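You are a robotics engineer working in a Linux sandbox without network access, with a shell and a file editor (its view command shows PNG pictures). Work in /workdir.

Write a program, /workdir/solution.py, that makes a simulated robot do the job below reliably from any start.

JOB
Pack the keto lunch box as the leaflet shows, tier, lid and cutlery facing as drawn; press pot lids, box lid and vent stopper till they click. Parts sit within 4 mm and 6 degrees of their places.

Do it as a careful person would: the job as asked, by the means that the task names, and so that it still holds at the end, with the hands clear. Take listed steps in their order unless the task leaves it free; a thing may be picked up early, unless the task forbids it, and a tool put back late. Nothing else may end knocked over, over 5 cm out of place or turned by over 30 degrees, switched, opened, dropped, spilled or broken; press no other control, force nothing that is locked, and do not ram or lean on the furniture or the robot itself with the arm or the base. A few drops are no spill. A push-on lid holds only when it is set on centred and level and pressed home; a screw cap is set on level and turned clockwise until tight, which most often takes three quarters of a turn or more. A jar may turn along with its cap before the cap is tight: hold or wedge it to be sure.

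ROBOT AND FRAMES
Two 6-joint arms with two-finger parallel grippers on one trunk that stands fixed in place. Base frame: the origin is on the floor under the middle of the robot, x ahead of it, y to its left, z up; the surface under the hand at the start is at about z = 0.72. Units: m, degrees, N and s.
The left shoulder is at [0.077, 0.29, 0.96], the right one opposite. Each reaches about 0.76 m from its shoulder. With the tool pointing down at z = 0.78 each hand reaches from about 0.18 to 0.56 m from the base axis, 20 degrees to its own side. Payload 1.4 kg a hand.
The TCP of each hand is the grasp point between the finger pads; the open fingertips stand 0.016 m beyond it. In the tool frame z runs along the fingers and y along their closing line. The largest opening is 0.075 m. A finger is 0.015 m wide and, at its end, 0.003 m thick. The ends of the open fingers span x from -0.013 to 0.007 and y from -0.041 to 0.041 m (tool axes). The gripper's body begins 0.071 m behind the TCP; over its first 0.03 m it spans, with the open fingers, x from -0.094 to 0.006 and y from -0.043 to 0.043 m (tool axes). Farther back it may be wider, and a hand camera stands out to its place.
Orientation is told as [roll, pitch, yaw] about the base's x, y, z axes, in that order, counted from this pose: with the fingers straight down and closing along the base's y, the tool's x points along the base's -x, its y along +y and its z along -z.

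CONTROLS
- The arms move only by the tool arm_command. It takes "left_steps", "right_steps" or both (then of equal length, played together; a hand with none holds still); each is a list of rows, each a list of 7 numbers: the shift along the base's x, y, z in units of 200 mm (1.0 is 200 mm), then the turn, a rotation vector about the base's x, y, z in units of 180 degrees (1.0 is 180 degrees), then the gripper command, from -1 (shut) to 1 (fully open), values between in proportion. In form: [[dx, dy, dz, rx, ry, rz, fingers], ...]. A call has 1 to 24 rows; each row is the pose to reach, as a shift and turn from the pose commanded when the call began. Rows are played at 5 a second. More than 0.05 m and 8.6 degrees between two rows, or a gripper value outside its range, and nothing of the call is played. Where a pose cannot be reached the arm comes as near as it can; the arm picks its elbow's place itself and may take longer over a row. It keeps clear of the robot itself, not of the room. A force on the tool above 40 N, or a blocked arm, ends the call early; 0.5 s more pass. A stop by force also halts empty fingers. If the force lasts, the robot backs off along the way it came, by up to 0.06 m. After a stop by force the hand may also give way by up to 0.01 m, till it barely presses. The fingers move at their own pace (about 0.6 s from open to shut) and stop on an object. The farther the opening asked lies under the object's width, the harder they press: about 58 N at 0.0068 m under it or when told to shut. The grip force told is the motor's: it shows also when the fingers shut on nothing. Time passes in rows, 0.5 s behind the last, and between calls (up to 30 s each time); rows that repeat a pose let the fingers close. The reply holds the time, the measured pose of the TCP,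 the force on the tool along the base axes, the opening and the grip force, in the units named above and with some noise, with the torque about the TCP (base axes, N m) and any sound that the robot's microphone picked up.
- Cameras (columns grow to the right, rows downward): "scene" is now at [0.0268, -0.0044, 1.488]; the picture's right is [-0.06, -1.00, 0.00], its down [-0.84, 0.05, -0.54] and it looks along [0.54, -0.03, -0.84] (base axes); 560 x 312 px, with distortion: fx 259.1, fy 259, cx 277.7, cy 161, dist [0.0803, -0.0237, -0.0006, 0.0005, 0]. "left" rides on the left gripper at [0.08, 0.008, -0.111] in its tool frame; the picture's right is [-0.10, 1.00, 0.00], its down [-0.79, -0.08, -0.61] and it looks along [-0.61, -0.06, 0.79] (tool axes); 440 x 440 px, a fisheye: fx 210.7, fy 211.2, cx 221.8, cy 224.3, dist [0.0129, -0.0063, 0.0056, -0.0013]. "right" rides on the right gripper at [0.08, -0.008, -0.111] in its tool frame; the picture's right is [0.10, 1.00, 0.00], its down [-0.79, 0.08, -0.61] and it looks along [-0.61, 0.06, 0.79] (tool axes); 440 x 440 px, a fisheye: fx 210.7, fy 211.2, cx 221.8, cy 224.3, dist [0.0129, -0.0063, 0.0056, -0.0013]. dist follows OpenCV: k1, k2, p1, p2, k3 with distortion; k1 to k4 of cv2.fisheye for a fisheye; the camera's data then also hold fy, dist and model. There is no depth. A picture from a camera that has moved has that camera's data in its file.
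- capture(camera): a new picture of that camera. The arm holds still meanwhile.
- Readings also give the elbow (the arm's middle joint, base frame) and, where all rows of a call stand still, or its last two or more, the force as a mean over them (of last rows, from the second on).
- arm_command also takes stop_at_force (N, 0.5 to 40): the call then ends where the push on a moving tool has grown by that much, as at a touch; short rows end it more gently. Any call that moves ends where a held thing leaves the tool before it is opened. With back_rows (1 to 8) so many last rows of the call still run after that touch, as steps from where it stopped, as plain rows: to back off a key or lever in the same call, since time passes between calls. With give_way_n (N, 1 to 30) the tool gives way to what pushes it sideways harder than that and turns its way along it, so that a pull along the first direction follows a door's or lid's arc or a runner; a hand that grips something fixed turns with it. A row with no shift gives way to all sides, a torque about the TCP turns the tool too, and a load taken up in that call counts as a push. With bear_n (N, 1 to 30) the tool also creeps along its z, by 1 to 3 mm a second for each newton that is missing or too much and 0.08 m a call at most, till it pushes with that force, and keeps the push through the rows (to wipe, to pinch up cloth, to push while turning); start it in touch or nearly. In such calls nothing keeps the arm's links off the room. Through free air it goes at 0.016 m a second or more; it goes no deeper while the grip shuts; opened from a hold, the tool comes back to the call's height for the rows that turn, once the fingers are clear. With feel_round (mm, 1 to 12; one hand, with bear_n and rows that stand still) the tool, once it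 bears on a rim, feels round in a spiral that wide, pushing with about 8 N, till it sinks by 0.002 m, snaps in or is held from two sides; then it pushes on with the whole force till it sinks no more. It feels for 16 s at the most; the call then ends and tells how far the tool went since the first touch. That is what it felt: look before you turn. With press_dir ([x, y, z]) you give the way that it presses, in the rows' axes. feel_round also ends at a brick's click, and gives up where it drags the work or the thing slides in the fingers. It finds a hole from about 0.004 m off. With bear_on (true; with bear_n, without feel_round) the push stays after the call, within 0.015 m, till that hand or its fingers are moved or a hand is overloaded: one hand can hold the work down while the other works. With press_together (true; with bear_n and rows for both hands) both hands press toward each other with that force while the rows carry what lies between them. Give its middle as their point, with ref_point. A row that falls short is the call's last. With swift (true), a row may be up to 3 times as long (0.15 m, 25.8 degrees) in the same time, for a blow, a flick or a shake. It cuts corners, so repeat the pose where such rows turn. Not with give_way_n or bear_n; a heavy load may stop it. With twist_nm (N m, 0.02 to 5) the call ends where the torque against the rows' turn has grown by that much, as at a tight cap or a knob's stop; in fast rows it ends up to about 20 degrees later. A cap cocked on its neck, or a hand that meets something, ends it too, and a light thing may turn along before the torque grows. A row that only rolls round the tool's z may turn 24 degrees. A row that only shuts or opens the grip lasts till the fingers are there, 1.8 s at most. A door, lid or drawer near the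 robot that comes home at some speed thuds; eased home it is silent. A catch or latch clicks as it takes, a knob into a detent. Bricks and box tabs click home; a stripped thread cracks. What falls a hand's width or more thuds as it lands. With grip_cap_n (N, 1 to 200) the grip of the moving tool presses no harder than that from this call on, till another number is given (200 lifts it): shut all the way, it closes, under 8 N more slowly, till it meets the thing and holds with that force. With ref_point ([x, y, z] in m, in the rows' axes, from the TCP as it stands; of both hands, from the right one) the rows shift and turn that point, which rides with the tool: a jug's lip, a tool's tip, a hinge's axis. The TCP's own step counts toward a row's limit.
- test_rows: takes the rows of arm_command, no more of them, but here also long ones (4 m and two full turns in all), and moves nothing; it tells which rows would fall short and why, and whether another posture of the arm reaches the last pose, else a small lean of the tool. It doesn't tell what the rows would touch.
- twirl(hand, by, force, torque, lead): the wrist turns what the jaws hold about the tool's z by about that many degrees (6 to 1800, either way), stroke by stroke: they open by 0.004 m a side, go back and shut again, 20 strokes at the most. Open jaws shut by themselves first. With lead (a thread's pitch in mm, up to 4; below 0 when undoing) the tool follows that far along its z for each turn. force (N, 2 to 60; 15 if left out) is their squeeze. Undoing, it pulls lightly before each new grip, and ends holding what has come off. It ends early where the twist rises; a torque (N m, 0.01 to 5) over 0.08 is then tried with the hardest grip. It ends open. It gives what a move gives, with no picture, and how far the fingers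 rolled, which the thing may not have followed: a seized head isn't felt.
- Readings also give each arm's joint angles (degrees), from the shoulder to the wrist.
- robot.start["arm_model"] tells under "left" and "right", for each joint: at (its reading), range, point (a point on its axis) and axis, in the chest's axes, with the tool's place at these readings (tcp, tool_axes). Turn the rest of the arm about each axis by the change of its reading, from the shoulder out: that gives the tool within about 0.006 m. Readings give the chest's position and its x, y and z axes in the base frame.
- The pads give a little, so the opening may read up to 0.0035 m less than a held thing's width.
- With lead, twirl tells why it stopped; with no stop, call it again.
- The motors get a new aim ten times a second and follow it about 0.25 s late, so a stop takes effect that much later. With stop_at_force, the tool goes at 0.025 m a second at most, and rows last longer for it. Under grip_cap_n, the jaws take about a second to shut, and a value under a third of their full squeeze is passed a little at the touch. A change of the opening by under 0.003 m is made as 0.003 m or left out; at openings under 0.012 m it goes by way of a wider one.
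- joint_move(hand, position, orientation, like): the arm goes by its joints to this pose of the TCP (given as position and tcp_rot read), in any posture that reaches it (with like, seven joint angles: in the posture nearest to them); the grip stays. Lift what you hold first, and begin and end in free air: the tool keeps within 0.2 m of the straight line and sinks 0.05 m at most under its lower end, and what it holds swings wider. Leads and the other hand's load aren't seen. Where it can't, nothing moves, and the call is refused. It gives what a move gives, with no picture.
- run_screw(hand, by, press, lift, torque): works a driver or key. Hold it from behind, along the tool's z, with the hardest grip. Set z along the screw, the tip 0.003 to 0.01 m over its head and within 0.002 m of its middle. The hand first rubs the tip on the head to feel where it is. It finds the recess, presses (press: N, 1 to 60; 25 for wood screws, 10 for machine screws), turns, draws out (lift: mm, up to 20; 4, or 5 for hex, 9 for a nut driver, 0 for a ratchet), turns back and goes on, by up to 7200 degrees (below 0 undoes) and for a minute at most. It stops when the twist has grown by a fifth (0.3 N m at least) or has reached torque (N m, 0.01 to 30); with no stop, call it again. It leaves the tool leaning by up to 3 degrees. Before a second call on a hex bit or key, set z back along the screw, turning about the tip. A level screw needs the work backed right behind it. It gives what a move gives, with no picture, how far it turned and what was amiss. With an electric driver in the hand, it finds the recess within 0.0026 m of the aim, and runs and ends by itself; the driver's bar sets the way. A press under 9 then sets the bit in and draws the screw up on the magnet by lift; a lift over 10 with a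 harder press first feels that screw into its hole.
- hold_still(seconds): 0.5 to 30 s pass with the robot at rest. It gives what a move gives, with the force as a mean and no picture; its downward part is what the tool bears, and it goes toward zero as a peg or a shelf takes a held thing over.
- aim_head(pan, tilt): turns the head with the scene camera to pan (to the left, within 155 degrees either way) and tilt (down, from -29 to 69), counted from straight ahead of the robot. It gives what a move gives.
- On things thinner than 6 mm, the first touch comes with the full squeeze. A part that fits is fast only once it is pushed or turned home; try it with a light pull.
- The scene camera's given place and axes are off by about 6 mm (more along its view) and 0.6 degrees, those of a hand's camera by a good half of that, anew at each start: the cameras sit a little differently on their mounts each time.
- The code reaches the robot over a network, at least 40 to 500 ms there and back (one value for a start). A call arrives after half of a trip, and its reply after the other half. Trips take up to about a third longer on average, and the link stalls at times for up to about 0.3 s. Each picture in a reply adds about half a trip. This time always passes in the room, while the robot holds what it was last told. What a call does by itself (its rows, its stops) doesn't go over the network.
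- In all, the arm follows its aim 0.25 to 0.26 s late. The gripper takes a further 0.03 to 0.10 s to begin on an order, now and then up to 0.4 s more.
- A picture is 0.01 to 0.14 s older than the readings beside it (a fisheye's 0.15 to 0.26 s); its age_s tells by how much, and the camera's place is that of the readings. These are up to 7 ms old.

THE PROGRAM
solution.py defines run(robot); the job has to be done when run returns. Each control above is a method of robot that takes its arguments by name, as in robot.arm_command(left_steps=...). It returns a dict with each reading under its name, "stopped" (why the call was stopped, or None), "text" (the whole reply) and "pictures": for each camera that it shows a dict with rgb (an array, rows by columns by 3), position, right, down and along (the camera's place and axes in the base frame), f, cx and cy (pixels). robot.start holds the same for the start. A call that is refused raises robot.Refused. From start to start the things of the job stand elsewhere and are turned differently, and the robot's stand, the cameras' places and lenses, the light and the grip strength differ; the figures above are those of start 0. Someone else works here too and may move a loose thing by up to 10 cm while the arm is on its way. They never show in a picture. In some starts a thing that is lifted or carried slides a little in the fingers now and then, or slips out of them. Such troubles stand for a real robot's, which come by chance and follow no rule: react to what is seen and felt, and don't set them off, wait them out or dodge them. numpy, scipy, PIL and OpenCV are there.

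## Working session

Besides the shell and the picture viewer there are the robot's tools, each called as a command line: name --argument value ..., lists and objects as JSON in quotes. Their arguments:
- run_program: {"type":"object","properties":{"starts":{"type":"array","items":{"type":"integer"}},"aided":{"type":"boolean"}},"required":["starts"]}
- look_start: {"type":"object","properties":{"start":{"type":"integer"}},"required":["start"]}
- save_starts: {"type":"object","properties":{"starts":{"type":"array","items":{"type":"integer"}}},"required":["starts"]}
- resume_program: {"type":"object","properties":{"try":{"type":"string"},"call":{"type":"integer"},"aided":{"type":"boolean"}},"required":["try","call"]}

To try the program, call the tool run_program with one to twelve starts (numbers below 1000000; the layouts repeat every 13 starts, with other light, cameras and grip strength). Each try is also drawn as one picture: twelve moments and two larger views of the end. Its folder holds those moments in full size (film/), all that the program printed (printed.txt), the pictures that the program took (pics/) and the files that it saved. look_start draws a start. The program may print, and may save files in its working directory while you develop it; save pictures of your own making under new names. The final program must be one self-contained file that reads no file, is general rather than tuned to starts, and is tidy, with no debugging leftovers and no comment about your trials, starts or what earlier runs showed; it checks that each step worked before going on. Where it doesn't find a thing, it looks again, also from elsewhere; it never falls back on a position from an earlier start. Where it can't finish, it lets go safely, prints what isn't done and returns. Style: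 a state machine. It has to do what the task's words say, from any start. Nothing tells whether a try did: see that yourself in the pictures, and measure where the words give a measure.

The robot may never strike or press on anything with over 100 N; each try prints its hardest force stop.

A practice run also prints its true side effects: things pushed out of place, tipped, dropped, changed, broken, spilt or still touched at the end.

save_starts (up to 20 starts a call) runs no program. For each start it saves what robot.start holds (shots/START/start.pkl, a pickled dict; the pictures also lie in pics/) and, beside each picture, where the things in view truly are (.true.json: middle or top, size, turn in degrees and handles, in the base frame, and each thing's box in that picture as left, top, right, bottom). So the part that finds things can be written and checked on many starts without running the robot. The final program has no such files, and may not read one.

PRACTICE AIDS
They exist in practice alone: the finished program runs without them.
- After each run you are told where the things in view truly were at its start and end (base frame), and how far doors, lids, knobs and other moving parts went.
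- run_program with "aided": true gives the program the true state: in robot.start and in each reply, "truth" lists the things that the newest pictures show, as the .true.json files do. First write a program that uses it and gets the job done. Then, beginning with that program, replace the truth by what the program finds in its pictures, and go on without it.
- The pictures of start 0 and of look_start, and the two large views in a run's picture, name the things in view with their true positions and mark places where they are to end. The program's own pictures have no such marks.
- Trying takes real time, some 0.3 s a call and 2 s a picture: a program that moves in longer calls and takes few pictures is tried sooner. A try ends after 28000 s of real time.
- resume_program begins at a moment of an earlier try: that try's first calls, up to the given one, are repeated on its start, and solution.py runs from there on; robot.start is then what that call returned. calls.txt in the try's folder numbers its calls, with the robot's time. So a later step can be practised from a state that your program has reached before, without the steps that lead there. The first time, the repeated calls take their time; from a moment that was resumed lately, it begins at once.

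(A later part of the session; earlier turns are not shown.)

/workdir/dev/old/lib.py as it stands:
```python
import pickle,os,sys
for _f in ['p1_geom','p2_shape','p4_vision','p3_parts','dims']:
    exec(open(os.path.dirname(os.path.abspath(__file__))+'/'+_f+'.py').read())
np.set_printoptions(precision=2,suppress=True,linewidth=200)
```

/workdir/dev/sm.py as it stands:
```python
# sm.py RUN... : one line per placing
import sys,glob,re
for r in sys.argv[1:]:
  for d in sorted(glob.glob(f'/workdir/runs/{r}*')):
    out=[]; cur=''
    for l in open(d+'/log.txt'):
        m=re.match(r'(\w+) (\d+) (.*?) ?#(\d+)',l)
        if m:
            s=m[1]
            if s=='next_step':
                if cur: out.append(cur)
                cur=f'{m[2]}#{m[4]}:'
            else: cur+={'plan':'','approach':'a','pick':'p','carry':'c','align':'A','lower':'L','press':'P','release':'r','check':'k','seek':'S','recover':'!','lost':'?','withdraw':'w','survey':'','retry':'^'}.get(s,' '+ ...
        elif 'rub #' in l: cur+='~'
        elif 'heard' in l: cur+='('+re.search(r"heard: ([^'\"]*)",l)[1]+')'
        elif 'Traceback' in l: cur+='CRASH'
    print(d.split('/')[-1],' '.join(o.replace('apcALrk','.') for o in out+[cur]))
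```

run_program --starts '[26,27,28,29,30,31,32,33,34,35,36,37]' --aided true

```text
start 26: the program ran to its end; ended at 2060 s after 714 calls; force stops 0; side effects: none; picture: runs/023_start26/film.png
truly, at the start (base frame, m): upper tier middle [0.549, 0.213, 0.752], turned -5.0 degrees; dip pot middle [0.56, -0.394, 0.748], turned -90.0 degrees; hard boiled egg middle [0.56, -0.242, 0.758], turned -90.0 degrees; hard boiled egg middle [0.56, -0.318, 0.758], turned -90.0 degrees; dip pot middle [0.56, -0.47, 0.748], turned -90.0 degrees; waxed cheese round middle [0.637, -0.242, 0.737], turned -90.0 degrees; waxed cheese round middle [0.637, -0.318, 0.737], turned -90.0 degrees; almond cup middle [0.475, -0.56, 0.742], turned -90.0 degrees; lunch fork middle [0.388, 0.028, 0.739], turned -90.0 degrees; lunch spoon middle [0.388, -0.128, 0.739], turned -90.0 degrees; divider middle [0.446, 0.002, 0.758], turned -90.0 degrees; divider middle [0.486, 0.002, 0.758], turned -90.0 degrees; ice pack middle [0.475, -0.442, 0.737], turned 0.0 degrees; egg cradle middle [0.474, -0.28, 0.752], turned 0.0 degrees; olive cup middle [0.555, -0.56, 0.742], turned -90.0 degrees; blueberry cup middle [0.635, -0.56, 0.742], turned -90.0 degrees
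truly, at the end (base frame, m): upper tier middle [0.33, -0.376, 0.81], turned -90.0 degrees; lunch fork middle [0.283, -0.377, 0.848], turned -90.0 degrees; lunch spoon middle [0.375, -0.377, 0.848], turned -91.0 degrees; lunch box lid middle [0.33, -0.376, 0.843], turned -91.0 degrees; vent stopper middle [0.329, -0.472, 0.847], turned -137.0 degrees; lunch box middle [0.331, -0.376, 0.756], turned -90.0 degrees; snack board middle [0.555, -0.4, 0.73], turned -90.0 degrees; lid board middle [0.556, 0.306, 0.724], turned -95.0 degrees
done 21 real 4064

start 27: the program ran to its end; ended at 2893 s after 869 calls; force stops 0; side effects: none; picture: runs/023_start27/film.png
truly, at the start (base frame, m): upper tier middle [0.566, 0.215, 0.752], turned -9.0 degrees; dip pot middle [0.56, -0.394, 0.748], turned -90.0 degrees; hard boiled egg middle [0.56, -0.242, 0.758], turned -90.0 degrees; hard boiled egg middle [0.56, -0.318, 0.758], turned -90.0 degrees; dip pot middle [0.56, -0.47, 0.748], turned -90.0 degrees; waxed cheese round middle [0.637, -0.242, 0.737], turned -90.0 degrees; waxed cheese round middle [0.637, -0.318, 0.737], turned -90.0 degrees; almond cup middle [0.475, -0.56, 0.742], turned -90.0 degrees; lunch fork middle [0.388, 0.028, 0.739], turned -90.0 degrees; lunch spoon middle [0.388, -0.128, 0.739], turned -90.0 degrees; divider middle [0.446, 0.002, 0.758], turned -90.0 degrees; divider middle [0.486, 0.002, 0.758], turned -90.0 degrees; ice pack middle [0.475, -0.442, 0.737], turned 0.0 degrees; egg cradle middle [0.474, -0.28, 0.752], turned 0.0 degrees; olive cup middle [0.555, -0.56, 0.742], turned -90.0 degrees; blueberry cup middle [0.635, -0.56, 0.742], turned -90.0 degrees
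truly, at the end (base frame, m): upper tier middle [0.332, -0.375, 0.81], turned -90.0 degrees; lunch fork middle [0.286, -0.375, 0.848], turned -90.0 degrees; lunch spoon middle [0.377, -0.374, 0.848], turned -90.0 degrees; lunch box lid middle [0.332, -0.375, 0.843], turned -90.0 degrees; vent stopper middle [0.332, -0.47, 0.847], turned -136.0 degrees; lunch box middle [0.331, -0.375, 0.756], turned -91.0 degrees; snack board middle [0.555, -0.4, 0.73], turned -90.0 degrees; lid board middle [0.58, 0.308, 0.724], turned -99.0 degrees
SKIPPED 14
done 21 real 5962

start 28: the program ran to its end; ended at 2174 s after 753 calls; force stops 0; side effects: none; picture: runs/023_start28/film.png
truly, at the start (base frame, m): upper tier middle [0.575, 0.214, 0.752], turned 6.0 degrees; dip pot middle [0.56, -0.394, 0.748], turned -90.0 degrees; hard boiled egg middle [0.56, -0.242, 0.758], turned -90.0 degrees; hard boiled egg middle [0.56, -0.318, 0.758], turned -90.0 degrees; dip pot middle [0.56, -0.47, 0.748], turned -90.0 degrees; waxed cheese round middle [0.637, -0.242, 0.737], turned -90.0 degrees; waxed cheese round middle [0.637, -0.318, 0.737], turned -90.0 degrees; almond cup middle [0.475, -0.56, 0.742], turned -90.0 degrees; lunch fork middle [0.388, 0.028, 0.739], turned -90.0 degrees; lunch spoon middle [0.388, -0.128, 0.739], turned -90.0 degrees; divider middle [0.446, 0.003, 0.758], turned -90.0 degrees; divider middle [0.486, 0.003, 0.758], turned -90.0 degrees; ice pack middle [0.475, -0.442, 0.737], turned 0.0 degrees; egg cradle middle [0.474, -0.28, 0.752], turned 0.0 degrees; olive cup middle [0.555, -0.56, 0.742], turned -90.0 degrees; blueberry cup middle [0.635, -0.56, 0.742], turned -90.0 degrees
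truly, at the end (base frame, m): upper tier middle [0.336, -0.375, 0.81], turned -90.0 degrees; lunch fork middle [0.29, -0.375, 0.848], turned -91.0 degrees; lunch spoon middle [0.382, -0.374, 0.848], turned -90.0 degrees; lunch box lid middle [0.336, -0.375, 0.843], turned -90.0 degrees; vent stopper middle [0.336, -0.471, 0.847], turned -140.0 degrees; lunch box middle [0.336, -0.376, 0.756], turned -90.0 degrees; snack board middle [0.555, -0.4, 0.73], turned -90.0 degrees; lid board middle [0.566, 0.308, 0.724], turned -84.0 degrees
may not be home: ice pack
done 21 real 4303

start 29: the program ran to its end; ended at 2583 s after 848 calls; force stops 0; side effects: none; picture: runs/023_start29/film.png
truly, at the start (base frame, m): upper tier middle [0.549, 0.196, 0.752], turned -1.0 degrees; dip pot middle [0.56, -0.394, 0.748], turned -90.0 degrees; hard boiled egg middle [0.56, -0.242, 0.758], turned -90.0 degrees; hard boiled egg middle [0.56, -0.318, 0.758], turned -90.0 degrees; dip pot middle [0.56, -0.47, 0.748], turned -90.0 degrees; waxed cheese round middle [0.637, -0.242, 0.737], turned -90.0 degrees; waxed cheese round middle [0.637, -0.318, 0.737], turned -90.0 degrees; almond cup middle [0.475, -0.56, 0.742], turned -90.0 degrees; lunch fork middle [0.388, 0.028, 0.739], turned -90.0 degrees; lunch spoon middle [0.388, -0.128, 0.739], turned -90.0 degrees; divider middle [0.446, 0.002, 0.758], turned -90.0 degrees; divider middle [0.486, 0.002, 0.758], turned -90.0 degrees; ice pack middle [0.475, -0.442, 0.737], turned 0.0 degrees; egg cradle middle [0.474, -0.28, 0.752], turned 0.0 degrees; olive cup middle [0.555, -0.56, 0.742], turned -90.0 degrees; blueberry cup middle [0.635, -0.56, 0.742], turned -90.0 degrees
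truly, at the end (base frame, m): upper tier middle [0.331, -0.38, 0.81], turned -91.0 degrees; lunch fork middle [0.284, -0.38, 0.848], turned -90.0 degrees; lunch spoon middle [0.377, -0.38, 0.848], turned -90.0 degrees; lunch box lid middle [0.331, -0.38, 0.843], turned -90.0 degrees; vent stopper middle [0.33, -0.476, 0.847], turned -138.0 degrees; lunch box middle [0.332, -0.379, 0.756], turned -91.0 degrees; snack board middle [0.555, -0.4, 0.73], turned -90.0 degrees; lid board middle [0.55, 0.29, 0.724], turned -91.0 degrees
done 21 real 5570

start 30: the program ran to its end; ended at 909 s after 314 calls; force stops 2, the hardest at 40 N; side effects: none; picture: runs/023_start30/film.png
truly, at the start (base frame, m): upper tier middle [0.543, 0.211, 0.752], turned -5.0 degrees; dip pot middle [0.551, -0.397, 0.748], turned -90.0 degrees; hard boiled egg middle [0.551, -0.245, 0.758], turned -90.0 degrees; hard boiled egg middle [0.551, -0.321, 0.758], turned -90.0 degrees; dip pot middle [0.551, -0.473, 0.748], turned -90.0 degrees; waxed cheese round middle [0.628, -0.245, 0.737], turned -90.0 degrees; waxed cheese round middle [0.628, -0.321, 0.737], turned -90.0 degrees; almond cup middle [0.465, -0.563, 0.742], turned -90.0 degrees; lunch fork middle [0.388, 0.028, 0.739], turned -90.0 degrees; lunch spoon middle [0.388, -0.128, 0.739], turned -90.0 degrees; divider middle [0.446, 0.002, 0.758], turned -90.0 degrees; divider middle [0.486, 0.002, 0.758], turned -90.0 degrees; ice pack middle [0.466, -0.445, 0.737], turned 0.0 degrees; egg cradle middle [0.465, -0.283, 0.752], turned 0.0 degrees; olive cup middle [0.545, -0.563, 0.742], turned -90.0 degrees; blueberry cup middle [0.625, -0.563, 0.742], turned -90.0 degrees
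truly, at the end (base frame, m): upper tier middle [0.543, 0.211, 0.752], turned -5.0 degrees; dip pot middle [0.551, -0.397, 0.748], turned -90.0 degrees; hard boiled egg middle [0.551, -0.245, 0.758], turned -90.0 degrees; hard boiled egg middle [0.551, -0.321, 0.758], turned -90.0 degrees; dip pot middle [0.551, -0.473, 0.748], turned -90.0 degrees; waxed cheese round middle [0.628, -0.245, 0.737], turned -90.0 degrees; waxed cheese round middle [0.628, -0.321, 0.737], turned -90.0 degrees; almond cup middle [0.465, -0.563, 0.742], turned -90.0 degrees; lunch fork middle [0.388, 0.028, 0.739], turned -90.0 degrees; lunch spoon middle [0.388, -0.128, 0.739], turned -90.0 degrees; divider middle [0.446, 0.002, 0.758], turned -90.0 degrees; divider middle [0.486, 0.002, 0.758], turned -90.0 degrees; ice pack middle [0.391, -0.486, 0.777], turned 87.0 degrees; egg cradle middle [0.284, -0.378, 0.748], turned -94.0 degrees; olive cup middle [0.545, -0.563, 0.742], turned -90.0 degrees; blueberry cup middle [0.625, -0.563, 0.742], turned -90.0 degrees
not done: ice pack, pot, pot, egg, egg, cheese, cheese, pot lid, pot lid, divider, divider, tier, almond cup, olive cup, blueberry cup, lid, stopper, spoon, fork
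done 2 real 1904

start 31: the program ran to its end; ended at 2799 s after 937 calls; force stops 1, the hardest at 40 N; side effects: none; picture: runs/023_start31/film.png
truly, at the start (base frame, m): upper tier middle [0.579, 0.209, 0.752], turned 4.0 degrees; dip pot middle [0.56, -0.394, 0.748], turned -90.0 degrees; hard boiled egg middle [0.56, -0.242, 0.758], turned -90.0 degrees; hard boiled egg middle [0.56, -0.318, 0.758], turned -90.0 degrees; dip pot middle [0.56, -0.47, 0.748], turned -90.0 degrees; waxed cheese round middle [0.637, -0.242, 0.737], turned -90.0 degrees; waxed cheese round middle [0.637, -0.318, 0.737], turned -90.0 degrees; almond cup middle [0.475, -0.56, 0.742], turned -90.0 degrees; lunch fork middle [0.388, 0.028, 0.739], turned -90.0 degrees; lunch spoon middle [0.388, -0.128, 0.739], turned -90.0 degrees; divider middle [0.446, 0.002, 0.758], turned -90.0 degrees; divider middle [0.486, 0.002, 0.758], turned -90.0 degrees; ice pack middle [0.475, -0.442, 0.737], turned 0.0 degrees; egg cradle middle [0.474, -0.28, 0.752], turned 0.0 degrees; olive cup middle [0.555, -0.56, 0.742], turned -90.0 degrees; blueberry cup middle [0.635, -0.56, 0.742], turned -90.0 degrees
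truly, at the end (base frame, m): upper tier middle [0.337, -0.373, 0.81], turned -90.0 degrees; lunch fork middle [0.291, -0.374, 0.848], turned -90.0 degrees; lunch spoon middle [0.382, -0.374, 0.848], turned -90.0 degrees; lunch box lid middle [0.337, -0.373, 0.843], turned -90.0 degrees; vent stopper middle [0.337, -0.469, 0.847], turned -139.0 degrees; lunch box middle [0.336, -0.373, 0.756], turned -90.0 degrees; snack board middle [0.555, -0.4, 0.73], turned -90.0 degrees; lid board middle [0.572, 0.303, 0.724], turned -86.0 degrees
may not be home: ice pack
done 21 real 5708

start 32: the program ran to its end; ended at 2147 s after 729 calls; force stops 0; side effects: none; picture: runs/023_start32/film.png
truly, at the start (base frame, m): upper tier middle [0.52, 0.214, 0.752], turned -7.0 degrees; dip pot middle [0.552, -0.399, 0.748], turned -91.0 degrees; hard boiled egg middle [0.556, -0.247, 0.758], turned -91.0 degrees; hard boiled egg middle [0.554, -0.323, 0.758], turned -91.0 degrees; dip pot middle [0.551, -0.475, 0.748], turned -91.0 degrees; waxed cheese round middle [0.633, -0.249, 0.737], turned -91.0 degrees; waxed cheese round middle [0.631, -0.325, 0.737], turned -91.0 degrees; almond cup middle [0.463, -0.563, 0.742], turned -91.0 degrees; lunch fork middle [0.388, 0.028, 0.739], turned -90.0 degrees; lunch spoon middle [0.388, -0.128, 0.739], turned -90.0 degrees; divider middle [0.446, 0.002, 0.758], turned -90.0 degrees; divider middle [0.486, 0.002, 0.758], turned -90.0 degrees; ice pack middle [0.466, -0.445, 0.737], turned -1.0 degrees; egg cradle middle [0.469, -0.283, 0.752], turned -1.0 degrees; olive cup middle [0.543, -0.565, 0.742], turned -91.0 degrees; blueberry cup middle [0.623, -0.567, 0.742], turned -91.0 degrees
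truly, at the end (base frame, m): upper tier middle [0.334, -0.37, 0.81], turned -90.0 degrees; lunch fork middle [0.288, -0.371, 0.848], turned -90.0 degrees; lunch spoon middle [0.38, -0.369, 0.848], turned -89.0 degrees; lunch box lid middle [0.334, -0.37, 0.843], turned -90.0 degrees; vent stopper middle [0.334, -0.466, 0.847], turned -139.0 degrees; lunch box middle [0.334, -0.37, 0.756], turned -90.0 degrees; snack board middle [0.547, -0.405, 0.73], turned -91.0 degrees; lid board middle [0.532, 0.307, 0.724], turned -97.0 degrees
done 21 real 4264

start 33: the program ran to its end; ended at 2795 s after 905 calls; force stops 0; side effects: none; picture: runs/023_start33/film.png
truly, at the start (base frame, m): upper tier middle [0.579, 0.208, 0.752], turned -2.0 degrees; dip pot middle [0.56, -0.394, 0.748], turned -90.0 degrees; hard boiled egg middle [0.56, -0.242, 0.758], turned -90.0 degrees; hard boiled egg middle [0.56, -0.318, 0.758], turned -90.0 degrees; dip pot middle [0.56, -0.47, 0.748], turned -90.0 degrees; waxed cheese round middle [0.637, -0.242, 0.737], turned -90.0 degrees; waxed cheese round middle [0.637, -0.318, 0.737], turned -90.0 degrees; almond cup middle [0.475, -0.56, 0.742], turned -90.0 degrees; lunch fork middle [0.388, 0.028, 0.739], turned -90.0 degrees; lunch spoon middle [0.388, -0.128, 0.739], turned -90.0 degrees; divider middle [0.446, 0.002, 0.758], turned -90.0 degrees; divider middle [0.486, 0.002, 0.758], turned -90.0 degrees; ice pack middle [0.475, -0.442, 0.737], turned 0.0 degrees; egg cradle middle [0.474, -0.28, 0.752], turned 0.0 degrees; olive cup middle [0.555, -0.56, 0.742], turned -90.0 degrees; blueberry cup middle [0.635, -0.56, 0.742], turned -90.0 degrees
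truly, at the end (base frame, m): upper tier middle [0.337, -0.376, 0.81], turned -90.0 degrees; almond cup middle [0.475, -0.56, 0.742], turned -90.0 degrees; lunch fork middle [0.292, -0.377, 0.848], turned -90.0 degrees; lunch spoon middle [0.383, -0.376, 0.848], turned -90.0 degrees; lunch box lid middle [0.337, -0.376, 0.843], turned -90.0 degrees; vent stopper middle [0.337, -0.472, 0.847], turned -137.0 degrees; lunch box middle [0.337, -0.376, 0.756], turned -90.0 degrees; snack board middle [0.555, -0.4, 0.73], turned -90.0 degrees
SKIPPED 14
done 21 real 6116

start 34: the program ran to its end; ended at 2562 s after 868 calls; force stops 0; side effects: none; picture: runs/023_start34/film.png
truly, at the start (base frame, m): upper tier middle [0.54, 0.2, 0.752], turned -1.0 degrees; dip pot middle [0.527, -0.401, 0.748], turned -87.0 degrees; hard boiled egg middle [0.518, -0.25, 0.758], turned -87.0 degrees; hard boiled egg middle [0.522, -0.325, 0.758], turned -87.0 degrees; dip pot middle [0.532, -0.477, 0.748], turned -87.0 degrees; waxed cheese round middle [0.595, -0.245, 0.737], turned -87.0 degrees; waxed cheese round middle [0.599, -0.321, 0.737], turned -87.0 degrees; almond cup middle [0.452, -0.572, 0.742], turned -87.0 degrees; lunch fork middle [0.388, 0.028, 0.739], turned -90.0 degrees; lunch spoon middle [0.388, -0.128, 0.739], turned -90.0 degrees; divider middle [0.446, 0.002, 0.758], turned -90.0 degrees; divider middle [0.486, 0.002, 0.758], turned -90.0 degrees; ice pack middle [0.445, -0.454, 0.737], turned 3.0 degrees; egg cradle middle [0.434, -0.293, 0.752], turned 3.0 degrees; olive cup middle [0.532, -0.567, 0.742], turned -87.0 degrees; blueberry cup middle [0.612, -0.562, 0.742], turned -87.0 degrees
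truly, at the end (base frame, m): upper tier middle [0.3, -0.4, 0.81], turned -90.0 degrees; lunch fork middle [0.255, -0.401, 0.848], turned -90.0 degrees; lunch spoon middle [0.346, -0.4, 0.848], turned -89.0 degrees; lunch box lid middle [0.3, -0.4, 0.843], turned -90.0 degrees; vent stopper middle [0.3, -0.496, 0.847], turned -149.0 degrees; lunch box middle [0.3, -0.4, 0.756], turned -90.0 degrees; snack board middle [0.522, -0.408, 0.73], turned -86.0 degrees; lid board middle [0.542, 0.294, 0.724], turned -91.0 degrees
may not be home: ice pack
may not be home: olive cup
done 21 real 5729

start 35: the program ran to its end; ended at 2788 s after 833 calls; force stops 0; side effects: none; picture: runs/023_start35/film.png
truly, at the start (base frame, m): upper tier middle [0.56, 0.199, 0.752], turned 1.0 degrees; dip pot middle [0.543, -0.402, 0.748], turned -90.0 degrees; hard boiled egg middle [0.544, -0.25, 0.758], turned -90.0 degrees; hard boiled egg middle [0.543, -0.326, 0.758], turned -90.0 degrees; dip pot middle [0.543, -0.478, 0.748], turned -90.0 degrees; waxed cheese round middle [0.621, -0.251, 0.737], turned -90.0 degrees; waxed cheese round middle [0.62, -0.327, 0.737], turned -90.0 degrees; almond cup middle [0.458, -0.568, 0.742], turned -90.0 degrees; lunch fork middle [0.388, 0.028, 0.739], turned -90.0 degrees; lunch spoon middle [0.388, -0.128, 0.739], turned -90.0 degrees; divider middle [0.446, 0.002, 0.758], turned -90.0 degrees; divider middle [0.486, 0.002, 0.758], turned -90.0 degrees; ice pack middle [0.458, -0.45, 0.737], turned 0.0 degrees; egg cradle middle [0.457, -0.288, 0.752], turned 0.0 degrees; olive cup middle [0.538, -0.568, 0.742], turned -90.0 degrees; blueberry cup middle [0.618, -0.569, 0.742], turned -90.0 degrees
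truly, at the end (base frame, m): upper tier middle [0.323, -0.375, 0.81], turned -90.0 degrees; lunch fork middle [0.277, -0.374, 0.848], turned -91.0 degrees; lunch spoon middle [0.369, -0.375, 0.848], turned -90.0 degrees; lunch box lid middle [0.323, -0.375, 0.843], turned -91.0 degrees; vent stopper middle [0.322, -0.471, 0.848], turned -148.0 degrees; lunch box middle [0.324, -0.374, 0.756], turned -90.0 degrees; snack board middle [0.538, -0.408, 0.73], turned -90.0 degrees; lid board middle [0.559, 0.293, 0.724], turned -89.0 degrees
done 21 real 6268

start 36: the program ran to its end; ended at 3339 s after 1073 calls; force stops 0; side effects: none; picture: runs/023_start36/film.png
truly, at the start (base frame, m): upper tier middle [0.539, 0.214, 0.752], turned 5.0 degrees; dip pot middle [0.56, -0.394, 0.748], turned -90.0 degrees; hard boiled egg middle [0.56, -0.242, 0.758], turned -90.0 degrees; hard boiled egg middle [0.56, -0.318, 0.758], turned -90.0 degrees; dip pot middle [0.56, -0.47, 0.748], turned -90.0 degrees; waxed cheese round middle [0.637, -0.242, 0.737], turned -90.0 degrees; waxed cheese round middle [0.637, -0.318, 0.737], turned -90.0 degrees; almond cup middle [0.475, -0.56, 0.742], turned -90.0 degrees; lunch fork middle [0.388, 0.028, 0.739], turned -90.0 degrees; lunch spoon middle [0.388, -0.128, 0.739], turned -90.0 degrees; divider middle [0.446, 0.002, 0.758], turned -90.0 degrees; divider middle [0.486, 0.002, 0.758], turned -90.0 degrees; ice pack middle [0.475, -0.442, 0.737], turned 0.0 degrees; egg cradle middle [0.474, -0.28, 0.752], turned 0.0 degrees; olive cup middle [0.555, -0.56, 0.742], turned -90.0 degrees; blueberry cup middle [0.635, -0.56, 0.742], turned -90.0 degrees
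truly, at the end (base frame, m): upper tier middle [0.328, -0.369, 0.81], turned -91.0 degrees; lunch fork middle [0.283, -0.367, 0.848], turned -91.0 degrees; lunch spoon middle [0.374, -0.368, 0.848], turned -92.0 degrees; lunch box lid middle [0.328, -0.369, 0.843], turned -91.0 degrees; vent stopper middle [0.327, -0.465, 0.847], turned -140.0 degrees; lunch box middle [0.327, -0.369, 0.756], turned -91.0 degrees; snack board middle [0.555, -0.4, 0.73], turned -90.0 degrees; lid board middle [0.531, 0.308, 0.724], turned -85.0 degrees
may not be home: ice pack
done 21 real 7286

start 37: the program ran to its end; ended at 2951 s after 924 calls; force stops 0; side effects: none; picture: runs/023_start37/film.png
truly, at the start (base frame, m): upper tier middle [0.562, 0.21, 0.752], turned -2.0 degrees; dip pot middle [0.56, -0.394, 0.748], turned -90.0 degrees; hard boiled egg middle [0.56, -0.242, 0.758], turned -90.0 degrees; hard boiled egg middle [0.56, -0.318, 0.758], turned -90.0 degrees; dip pot middle [0.56, -0.47, 0.748], turned -90.0 degrees; waxed cheese round middle [0.637, -0.242, 0.737], turned -90.0 degrees; waxed cheese round middle [0.637, -0.318, 0.737], turned -90.0 degrees; almond cup middle [0.475, -0.56, 0.742], turned -90.0 degrees; lunch fork middle [0.388, 0.028, 0.739], turned -90.0 degrees; lunch spoon middle [0.388, -0.128, 0.739], turned -90.0 degrees; divider middle [0.446, 0.002, 0.758], turned -90.0 degrees; divider middle [0.486, 0.002, 0.758], turned -90.0 degrees; ice pack middle [0.475, -0.442, 0.737], turned 0.0 degrees; egg cradle middle [0.474, -0.28, 0.752], turned 0.0 degrees; olive cup middle [0.555, -0.56, 0.742], turned -90.0 degrees; blueberry cup middle [0.635, -0.56, 0.742], turned -90.0 degrees
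truly, at the end (base frame, m): upper tier middle [0.339, -0.372, 0.81], turned -91.0 degrees; lunch fork middle [0.294, -0.372, 0.848], turned -90.0 degrees; lunch spoon middle [0.386, -0.373, 0.848], turned -90.0 degrees; lunch box lid middle [0.339, -0.372, 0.843], turned -90.0 degrees; vent stopper middle [0.338, -0.468, 0.847], turned -135.0 degrees; lunch box middle [0.339, -0.373, 0.756], turned -91.0 degrees; snack board middle [0.555, -0.4, 0.73], turned -90.0 degrees; lid board middle [0.566, 0.304, 0.724], turned -92.0 degrees
done 21 real 6805
```

```bash
cd /workdir; python3 dev/sm.py 023 | sed -e 's/ [0-9]*#[0-9]*:\. / /g; s/ [0-9]*#[0-9]*:\. / /g; s/(click[^)]*)/*/g' | cut -c1-1100
```

```text
023_start26 3#93:ap 3#97:a 6#182:. 9#293:apcALP(snap)rk 10#346:apcALP(snap)rk 13#464:. 17#575:. 17#598:apcALP(snap)rk 18#632:apcALP(snap)rk 21#713: finish park
023_start27 3#95:. 7#211:. 9#292:apcALP(snap)rk 10#346:apcALP(snap)rk 12#436:ap^ALrk 14#546:a 14#549:S 14#568:S 14#588:S 14#608: give_up 17#691:apcALP(snap)rk 18#727:apcALP^ALP^ALP^ALPr(snap)k 21#868: finish park
023_start28 2#91:ap^ALrk 2#117:ap^ALrk 2#142: give_up 6#230:. 9#336:apcALP(snap)rk 10#387:apcALP(snap)rk 13#503:. 17#610:. 17#636:apcALP(snap)rk 18#670:apcALP(snap)rk 21#752: finish park
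023_start29 2#90:ap^ALrk 2#115:apw 2#124:ap^ALrk 6#233:. 9#347:apcALP(snap)rk 10#404:apcALP(snap)rk 13#521:. 14#550:S 15#614:ap^ALrk 15#638:ap^ALrk 16#661:ap 17#719:apcALP(snap)rk 18#754:apcAL~P(snap)rk 21#847: finish park
023_start30 2#101:ap^ALrk 2#126:apw 2#135:a 2#137:ap 2#142:a 2#144:ap! 2#157:apcAL!cAL!cAL!cAL!cAL!cA!cAL!cA!cAL!cA!cAL!cA! finish put_back let_go park
023_start31 2#94:ap^ALrk 2#119:ap! 2#130:ap^ALrk 2#158: give_up 4#217:ap^ALrk 7#303:apcAL~rk 7#340:ap^AL~^AL~rk 7#377:ap^AL~^AL~rk 8#444:ap^ALrk 9#492:apcALP(snap)rk 10#547:apcALP(snap)rk 13#665:. 17#783:. 17#807:apcALP(snap)rk 18#843:apcALP(snap)rk 21#936: finish park
023_start32 3#94:. 7#209:. 9#286:apcAL~P(snap)rk 10#345:apcALP(snap)rk 13#464:. 17#583:. 17#607:apcALP(snap)rk 18#642:apcALP(snap)rk 21#728: finish park
023_start33 2#68:ap 2#72:a 5#155:. 9#269:. 9#291:apcALP(snap)rk 10#345:apcALP(snap)rk 12#409:apcAL~^AL~^AL~^AL~rk 13#532:ap^ALrk 14#557:S 14#565:ap 14#570:a 14#573:ap 14#577:ap 14#581:a 14#583:S 14#602: give_up 17#690:apcAL~^AL~P^ALP(snap)rk 18#753:apcALP^ALP^ALP^ALPr(snap)k 21#904: finish park
023_start34 2#92:ap^ALrk 2#117:ap^ALrk 2#142: give_up 6#220:. 7#245:apcAL~^AL~rk 8#312:ap^ALrk 9#361:apcALP(snap)rk 10#419:apcALP(snap)rk 13#537:. 15#628:ap^ALrk 15#680: give_up 17#733:apcALP(snap)rk 18#770:apcALP(snap)rk 21#867: finish park
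023_start35 2#92:ap^ALrk 4#147:ap 4#152:a 4#154:S 7#245:. 9#329:apcALP(snap)rk 10#391:apcALP(snap)rk 13#507:. 17#625:. 17#649:apcAL~P(snap)rk 18#691:apcALP^ALP^ALP^(snap)AL(pop)Prk 21#832: finish park
023_start36 2#90:ap^ALrk 2#115:ap^ALrk 2#139: give_up 4#198:ap^ALrk 7#274:ap 7#278:a 9#363:apcALP(snap)rk 10#414:apcALP(snap)rk 11#444:apcAL~^AL~^AL~^AL~rk 11#511:ap^AL~^AL~^AL~^AL~rk 12#573:apcAL~^AL~^AL~^AL~rk 12#638:apcAL~^AL~^AL~^AL~rk 14#802:. 16#892:ap^ALrk 17#943:apcALP(snap)rk 18#980:apcALP(snap)rk 21#1072: finish park
023_start37 3#93:. 7#209:. 9#288:apcALP(snap)rk 10#342:apcALP(snap)rk 13#459:. 17#578:apc!?w 17#594:S 17#596:apc!?w 17#611:S 17#638:apcALP(snap)rk 18#675:apcALP^ALP^ALP^ALPrk 18#769:ap^ALP^ALP^ALP^ALPr(snap)k 21#923: finish park
```

```bash
cd /workdir; cat dev/lg.sh; for s in 26 27 28 29 30 31 32 33 34 35 36 37; do echo "== $s"; awk '/^next_step 3/{exit} /^check 2/{c=1} c&&/look|errors|truth/{print} /^next_step/{c=0}' runs/023_start$s/log.txt | sed -e 's/cam\[[^]]*\]//; s/| box [^|]*//; s/| cradle [^|]*//; s/lift.*//' | grep -v truth | cut -c1-200 | head -4; done
```

```text
#!/bin/bash
# lg.sh RUN fromcall tocall [g]
f=$(ls -d /workdir/runs/$1*|head -1)/log.txt
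python3 - "$f" $2 $3 $4 <<'P'
import sys,re
n=0
for l in open(sys.argv[1]):
    m=re.search(r'#(\d+)',l); n=int(m.group(1)) if m else n
    if not int(sys.argv[2])<=n<=int(sys.argv[3]): continue
    if len(sys.argv)<5 and ('glide' in l or "'grip_cap_n'" in l and "[]" in l): continue
    if re.match(r'    [a-z ]+ True',l): continue
    l=re.sub(r' real=\d+','',l); l=re.sub(r'\[ +','[',l); l=re.sub(r' +',' ',l); l=re.sub(r'-?0\. ','0 ',l); l=re.sub(r'-?0\.\]','0]',l); l=l.replace(' ]',']').replace('d[0 0 0][0 0 0]','d0')
    print(l.rstrip()[:260])
P
== 26
  look #89  | ice pack 78 0.73 d[ 0.2  0.2 -1.3][ 0.1 -2.3  0.1] | err[ 5.4 -1.2  0.9] tilt 2.3/0 | off[-0.1 -0.1 -1.3][ 0.1 -2.3 -0.2] 
  look #91  | ice pack 94 0.86 d[-0.2 -0.  -1. ][ 0.2 -1.2 -0.1] | err[ 5.4 -1.7 -0.1] tilt 3.5/0 | off[-0.3 -0.1 -2.3][ 0.2 -3.5 -0.3] 
  look #93  | ice pack 88 0.64 d[0.2 0.1 0.1][-0.1  0.2  0. ] | err[ 4.8 -1.5  0.1] tilt 3.3/0 | off[-0.1 -0.1 -2.2][ 0.1 -3.4 -0.3] 
  errors 1:0.41 2:0.58
== 27
  look #91  | ice pack 77 0.86 d[ 0.2 -0.5 -2.3][-0.4 -4.8 -0.2] | err[ 6.4 -3.7 -0.1] tilt 4.7/0 | off[ 0.7  0.3 -2.3][-0.4 -4.8 -0.4] 
  look #93  | ice pack 94 0.88 d[-0.3 -0.4 -0.4][0.3 0.4 0. ] | err[ 6.8 -4.1 -0.5] tilt 4.3/0 | off[ 0.4 -0.1 -2.7][-0.1 -4.4 -0.3] 
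  look #95  | ice pack 87 0.67 d[0.1 0.5 0.2][-0.2  0.1  0.1] | err[ 5.9 -4.1 -0.2] tilt 4.2/0 | off[ 0.5  0.4 -2.5][-0.4 -4.3 -0.3] 
  errors 1:0.52 2:0.72
== 28
  look #87  | ice pack 79 0.73 d[ 0.1 -0.2 -0.5][-0.2 -0.7  0.2] | err[ 6.2 -2.2  0.7] tilt 0.8/0 | off[-1.7 -1.  -0.5][-0.2 -0.7 -0.1] 
  look #89  | ice pack 94 0.81 d[ 0.4 -0.3 -1.8][ 0.1 -5.   0. ] | err[ 6.6 -2.7 -1.1] tilt 5.8/0 | off[-1.4 -1.3 -2.3][-0.1 -5.8 -0.1] 
  look #91  | ice pack 85 0.70 d[ 0.1 -0.   0. ][-0.3  0.1  0.2] | err[ 6.8 -2.3 -1. ] tilt 5.6/0 | off[-1.2 -1.3 -2.2][-0.4 -5.6  0.1] 
  errors 1:0.48 2:0.94
== 29
  look #86  | ice pack 80 0.68 d[ 0.8 -0.3 -2.5][-0.4 -5.9 -0. ] | err[ 8.8 -6.2 -0.5] tilt 5.9/0 | off[ 1.1 -0.9 -2.5][-0.4 -5.9 -0.2] 
  look #88  | ice pack 94 0.87 d[-0.2 -0.  -0.7][ 0.2 -1.3  0.3] | err[ 8.8 -6.7 -1.2] tilt 7.1/0 | off[ 0.9 -0.9 -3.3][-0.3 -7.2  0.2] 
  look #90  | ice pack 85 0.55 d[0.3 0.3 0.3][ 0.1  0.1 -0.1] | err[ 8.4 -6.4 -0.8] tilt 7.1/0 | off[ 1.1 -0.6 -3. ][-0.2 -7.1  0. ] 
  errors 1:0.35 2:1.19
== 30
  look #97  | ice pack 78 0.77 d[ 0.4 -0.  -1.2][-0.2 -2.4  0.2] | err[-10.7  -5.5  -0.1] tilt 2.4/0 | off[ 0.2 -0.4 -1.2][-0.2 -2.4 -0. ] 
  look #99  | ice pack 94 0.86 d[-0.  -0.1 -1.4][ 0.  -4.   0.1] | err[-10.7  -6.4  -1.5] tilt 6.4/0 | off[ 0.3 -0.5 -2.5][-0.2 -6.4  0.1] 
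  look #101  | ice pack 88 0.62 d[0.3 0.1 0.1][-0.   0.2 -0.1] | err[-11.1  -6.   -1.3] tilt 6.2/0 | off[ 0.6 -0.4 -2.4][-0.2 -6.2  0. ] 
  errors 1:0.32 2:1.03
== 31
  look #90  | ice pack 78 0.78 d[ 0.5 -0.2 -1.9][-0.4 -4.1  0. ] | err[ 1.2 -6.3 -0.2] tilt 4.1/0 | off[ 0.5 -1.5 -1.9][-0.4 -4.1 -0.2] 
  look #92  | ice pack 94 0.87 d[-0.2 -0.1 -1.2][ 0.  -2.6  0.3] | err[ 1.4 -6.9 -1.3] tilt 6.6/0 | off[ 0.4 -1.6 -3. ][-0.4 -6.7  0.1] 
  look #94  | ice pack 86 0.55 d[0.3 0.4 0.1][-0.3  0.2  0.1] | err[ 0.7 -6.6 -1.1] tilt 6.4/0 | off[ 0.6 -1.2 -2.9][-0.7 -6.5  0.2] 
  errors 1:0.52 2:1.09
== 32
  look #90  | ice pack 78 0.79 d[ 0.1  0.3 -0.8][ 0.  -1.8  0. ] | err[-7.6 -8.9  1.3] tilt 1.9/0 | off[ 0.4  0.4 -0.8][ 0.  -1.8 -0.1] 
  look #92  | ice pack 94 0.85 d[ 0.1  0.2 -0.8][ 0.  -1.4  0. ] | err[-7.9 -9.   0.6] tilt 3.3/0 | off[ 0.5  0.7 -1.6][ 0.1 -3.2 -0.1] 
  look #94  | ice pack 86 0.70 d[ 0.1 -0.1 -0. ][ 0.   0.2 -0.1] | err[-7.8 -9.   0.7] tilt 3.1/0 | off[ 0.6  0.6 -1.6][ 0.1 -3.  -0.2] 
  errors 1:0.34 2:0.50
== 33
  look #100  | ice pack 80 0.77 d[-0.3  0.1 -1.3][0.2 2.7 0.2] | err[ 2.5 -5.7  0.7] tilt 2.7/0 | off[ 0.4  0.3 -1.3][ 0.2  2.7 -0.2] 
  look #102  | ice pack 94 0.87 d[ 0.4 -0.1 -0.1][-0.3 -2.3 -0.1] | err[ 2.4 -5.8  0.6] tilt 0.7/0 | off[ 0.8  0.1 -1.4][-0.1  0.3 -0.3] 
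  errors 1:0.26 2:0.43
== 34
  look #88  | ice pack 80 0.74 d[ 0.  -0.9 -1.4][-2.  -0.7 -0. ] | err[ 5.3  1.8 -1.9] tilt 1.8/6 | off[-2.5 -2.  -1.4][-2.  -0.7 -0.1] 
  look #90  | ice pack 94 0.77 d[-0.7  0.1 -0.1][0.5 0.6 0.2] | err[ 5.2  1.  -1.9] tilt 1.2/6 | off[-3.2 -1.8 -1.5][-1.5 -0.1  0. ] 
  look #92  | ice pack 89 0.74 d[0.  0.3 0.1][-0.6  0.2  0. ] | err[ 4.6  0.9 -1.7] tilt 1.8/6 | off[-3.2 -1.5 -1.4][-2.2  0.2  0.1] 
  errors 1:0.35 2:0.92
== 35
  look #88  | ice pack 79 0.78 d[ 0.3 -0.2 -0.9][ 0.  -2.2  0.2] | err[ 8.7 -3.6  0.9] tilt 2.2/0 | off[ 0.5 -0.7 -0.9][ 0.  -2.2 -0. ] 
  look #90  | ice pack 94 0.84 d[ 0.2 -0.4 -1.5][ 0.  -5.2  0. ] | err[ 8.9 -4.4 -0.6] tilt 7.4/0 | off[ 0.7 -1.1 -2.4][ 0.  -7.3  0. ] 
  look #92  | ice pack 86 0.66 d[0.3 0.2 0. ][-0.   0.1 -0.1] | err[ 8.6 -4.1 -0.5] tilt 7.2/0 | off[ 1.  -0.9 -2.3][ 0.  -7.2 -0. ] 
  errors 1:0.41 2:1.21
== 36
  look #86  | ice pack 78 0.84 d[ 0.3  0.1 -0.8][ 0.  -1.8 -0. ] | err[  1.6 -11.4   1.3] tilt 1.8/0 | off[ 0.3 -0.3 -0.8][ 0.  -1.8 -0.1] 
  look #88  | ice pack 94 0.88 d[ 0.3 -0.3 -1.8][-0.1 -5.4  0.1] | err[  1.9 -12.   -0.5] tilt 7.2/0 | off[ 0.6 -0.6 -2.6][-0.  -7.2  0. ] 
  look #90  | ice pack 86 0.67 d[0.2 0.1 0. ][-0.1  0.2 -0. ] | err[  1.4 -11.8  -0.4] tilt 7.0/0 | off[ 0.9 -0.4 -2.5][-0.1 -7.  -0. ] 
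  errors 1:0.38 2:1.17
== 37
  look #89  | ice pack 78 0.73 d[ 0.1  0.2 -1.5][-0.1 -3.  -0.1] | err[-1.5 -5.7  1.4] tilt 2.9/0 | off[ 0.1 -0.6 -1.5][-0.1 -3.  -0.2] 
  look #91  | ice pack 94 0.89 d[-0.   0.2 -0.7][ 0.3 -0.8  0.1] | err[-1.7 -5.9  0.8] tilt 3.8/0 | off[ 0.2 -0.4 -2.1][ 0.2 -3.8 -0.1] 
  look #93  | ice pack 86 0.65 d[0.1 0.3 0. ][-0.1  0.2  0.1] | err[-2.2 -5.8  0.9] tilt 3.6/0 | off[ 0.3 -0.1 -2.1][ 0.1 -3.7 -0.1] 
  errors 1:0.57 2:0.61
```

```bash
cd /workdir/dev; cat zz.py fit1.py; timeout 200 python3 zz.py 023_start35:88:90 023_start35:90:90 023_start35:92:90 023_start34:88:90 023_start34:90:90 023_start34:92:90
```

```text
from lib import *
# zz.py RUN:CALL:u:v:half ... raw zoom with believed outline (small dots)
ims=[]
for a in sys.argv[1:]:
    run,c,*r=a.split(':'); J,state,truth=look_at(run,int(c)); b=J.bench; t=J.thing; T=b.known
    rim=b.picture.outlines([x.shape for x in T+b.fingers],[inv(b.camera.pose)@x.pose for x in T+b.fingers],range(len(T)))
    if len(r)==3: u,v,h=map(int,r)
    else: h=int(r[0]); u,v=b.picture.project(apply(inv(b.camera.pose)@t.pose,t.shape.middle)).astype(int).clip(h,439-h)
    s=400/(2*h); im=255*(b.picture.rgb/255*1.15).clip(0,1)**.8
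    im=cv2.resize(im[v-h:v+h,u-h:u+h,::-1].astype(np.uint8),(400,400),interpolation=cv2.INTER_CUBIC)
    for p in rim.pixel: cv2.circle(im,tuple(int(x*16) for x in (p-[u-h,v-h]+.5)*s-.5),14,(0,255,0),-1,cv2.LINE_AA,4)
    cv2.putText(im,f'{run[-2:]} {c} {state}',(5,20),0,.6,(255,255,255)); ims.append(im)
montage(ims,min(3,len(ims)))
from lib import *
# fit1.py RUN:CALL:half ... believed outline (green) and free fit (magenta)
ims=[]
for a in sys.argv[1:]:
    run,c,h=a.split(':'); h=int(h); J,state,truth=look_at(run,int(c)); b=J.bench; t=J.thing
    T=[x for x in b.known if x is not t]; b.belief.observe(b.picture,b.camera,T,b.others(*T)); O=b.others(t)
    def rim(L): return b.picture.outlines([x.shape for x in [t]+O],[inv(b.camera.pose)@P for P in [L]+[x.pose for x in O]],[0])
    t.loosen(t.freedom); f=b.belief.fit(b.picture,b.camera,[t],O); d=b.belief.gain(f.slopes,f.weight)[t.index]@f.pull
    u,v=b.picture.project(apply(inv(b.camera.pose)@t.pose,t.shape.middle)).astype(int).clip(h,439-h)
    s=400/(2*h); im=255*(b.picture.rgb/255*1.15).clip(0,1)**.7
    im=cv2.resize(im[v-h:v+h,u-h:u+h,::-1].astype(np.uint8),(400,400),interpolation=cv2.INTER_CUBIC)
    for L,col in (t.pose,(0,255,0)),(t.pose@twist(d),(255,0,255)):
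      for p in rim(L).pixel: cv2.circle(im,tuple(int(x*16) for x in (p-[u-h,v-h]+.5)*s-.5),16,col,-1,cv2.LINE_AA,4)
    cv2.putText(im,f'{run[-2:]} {c} {state} {(d[:3]*1e3).round(1)}',(5,20),0,.6,(255,255,255)); ims.append(im)
montage(ims,min(3,len(ims)))
```

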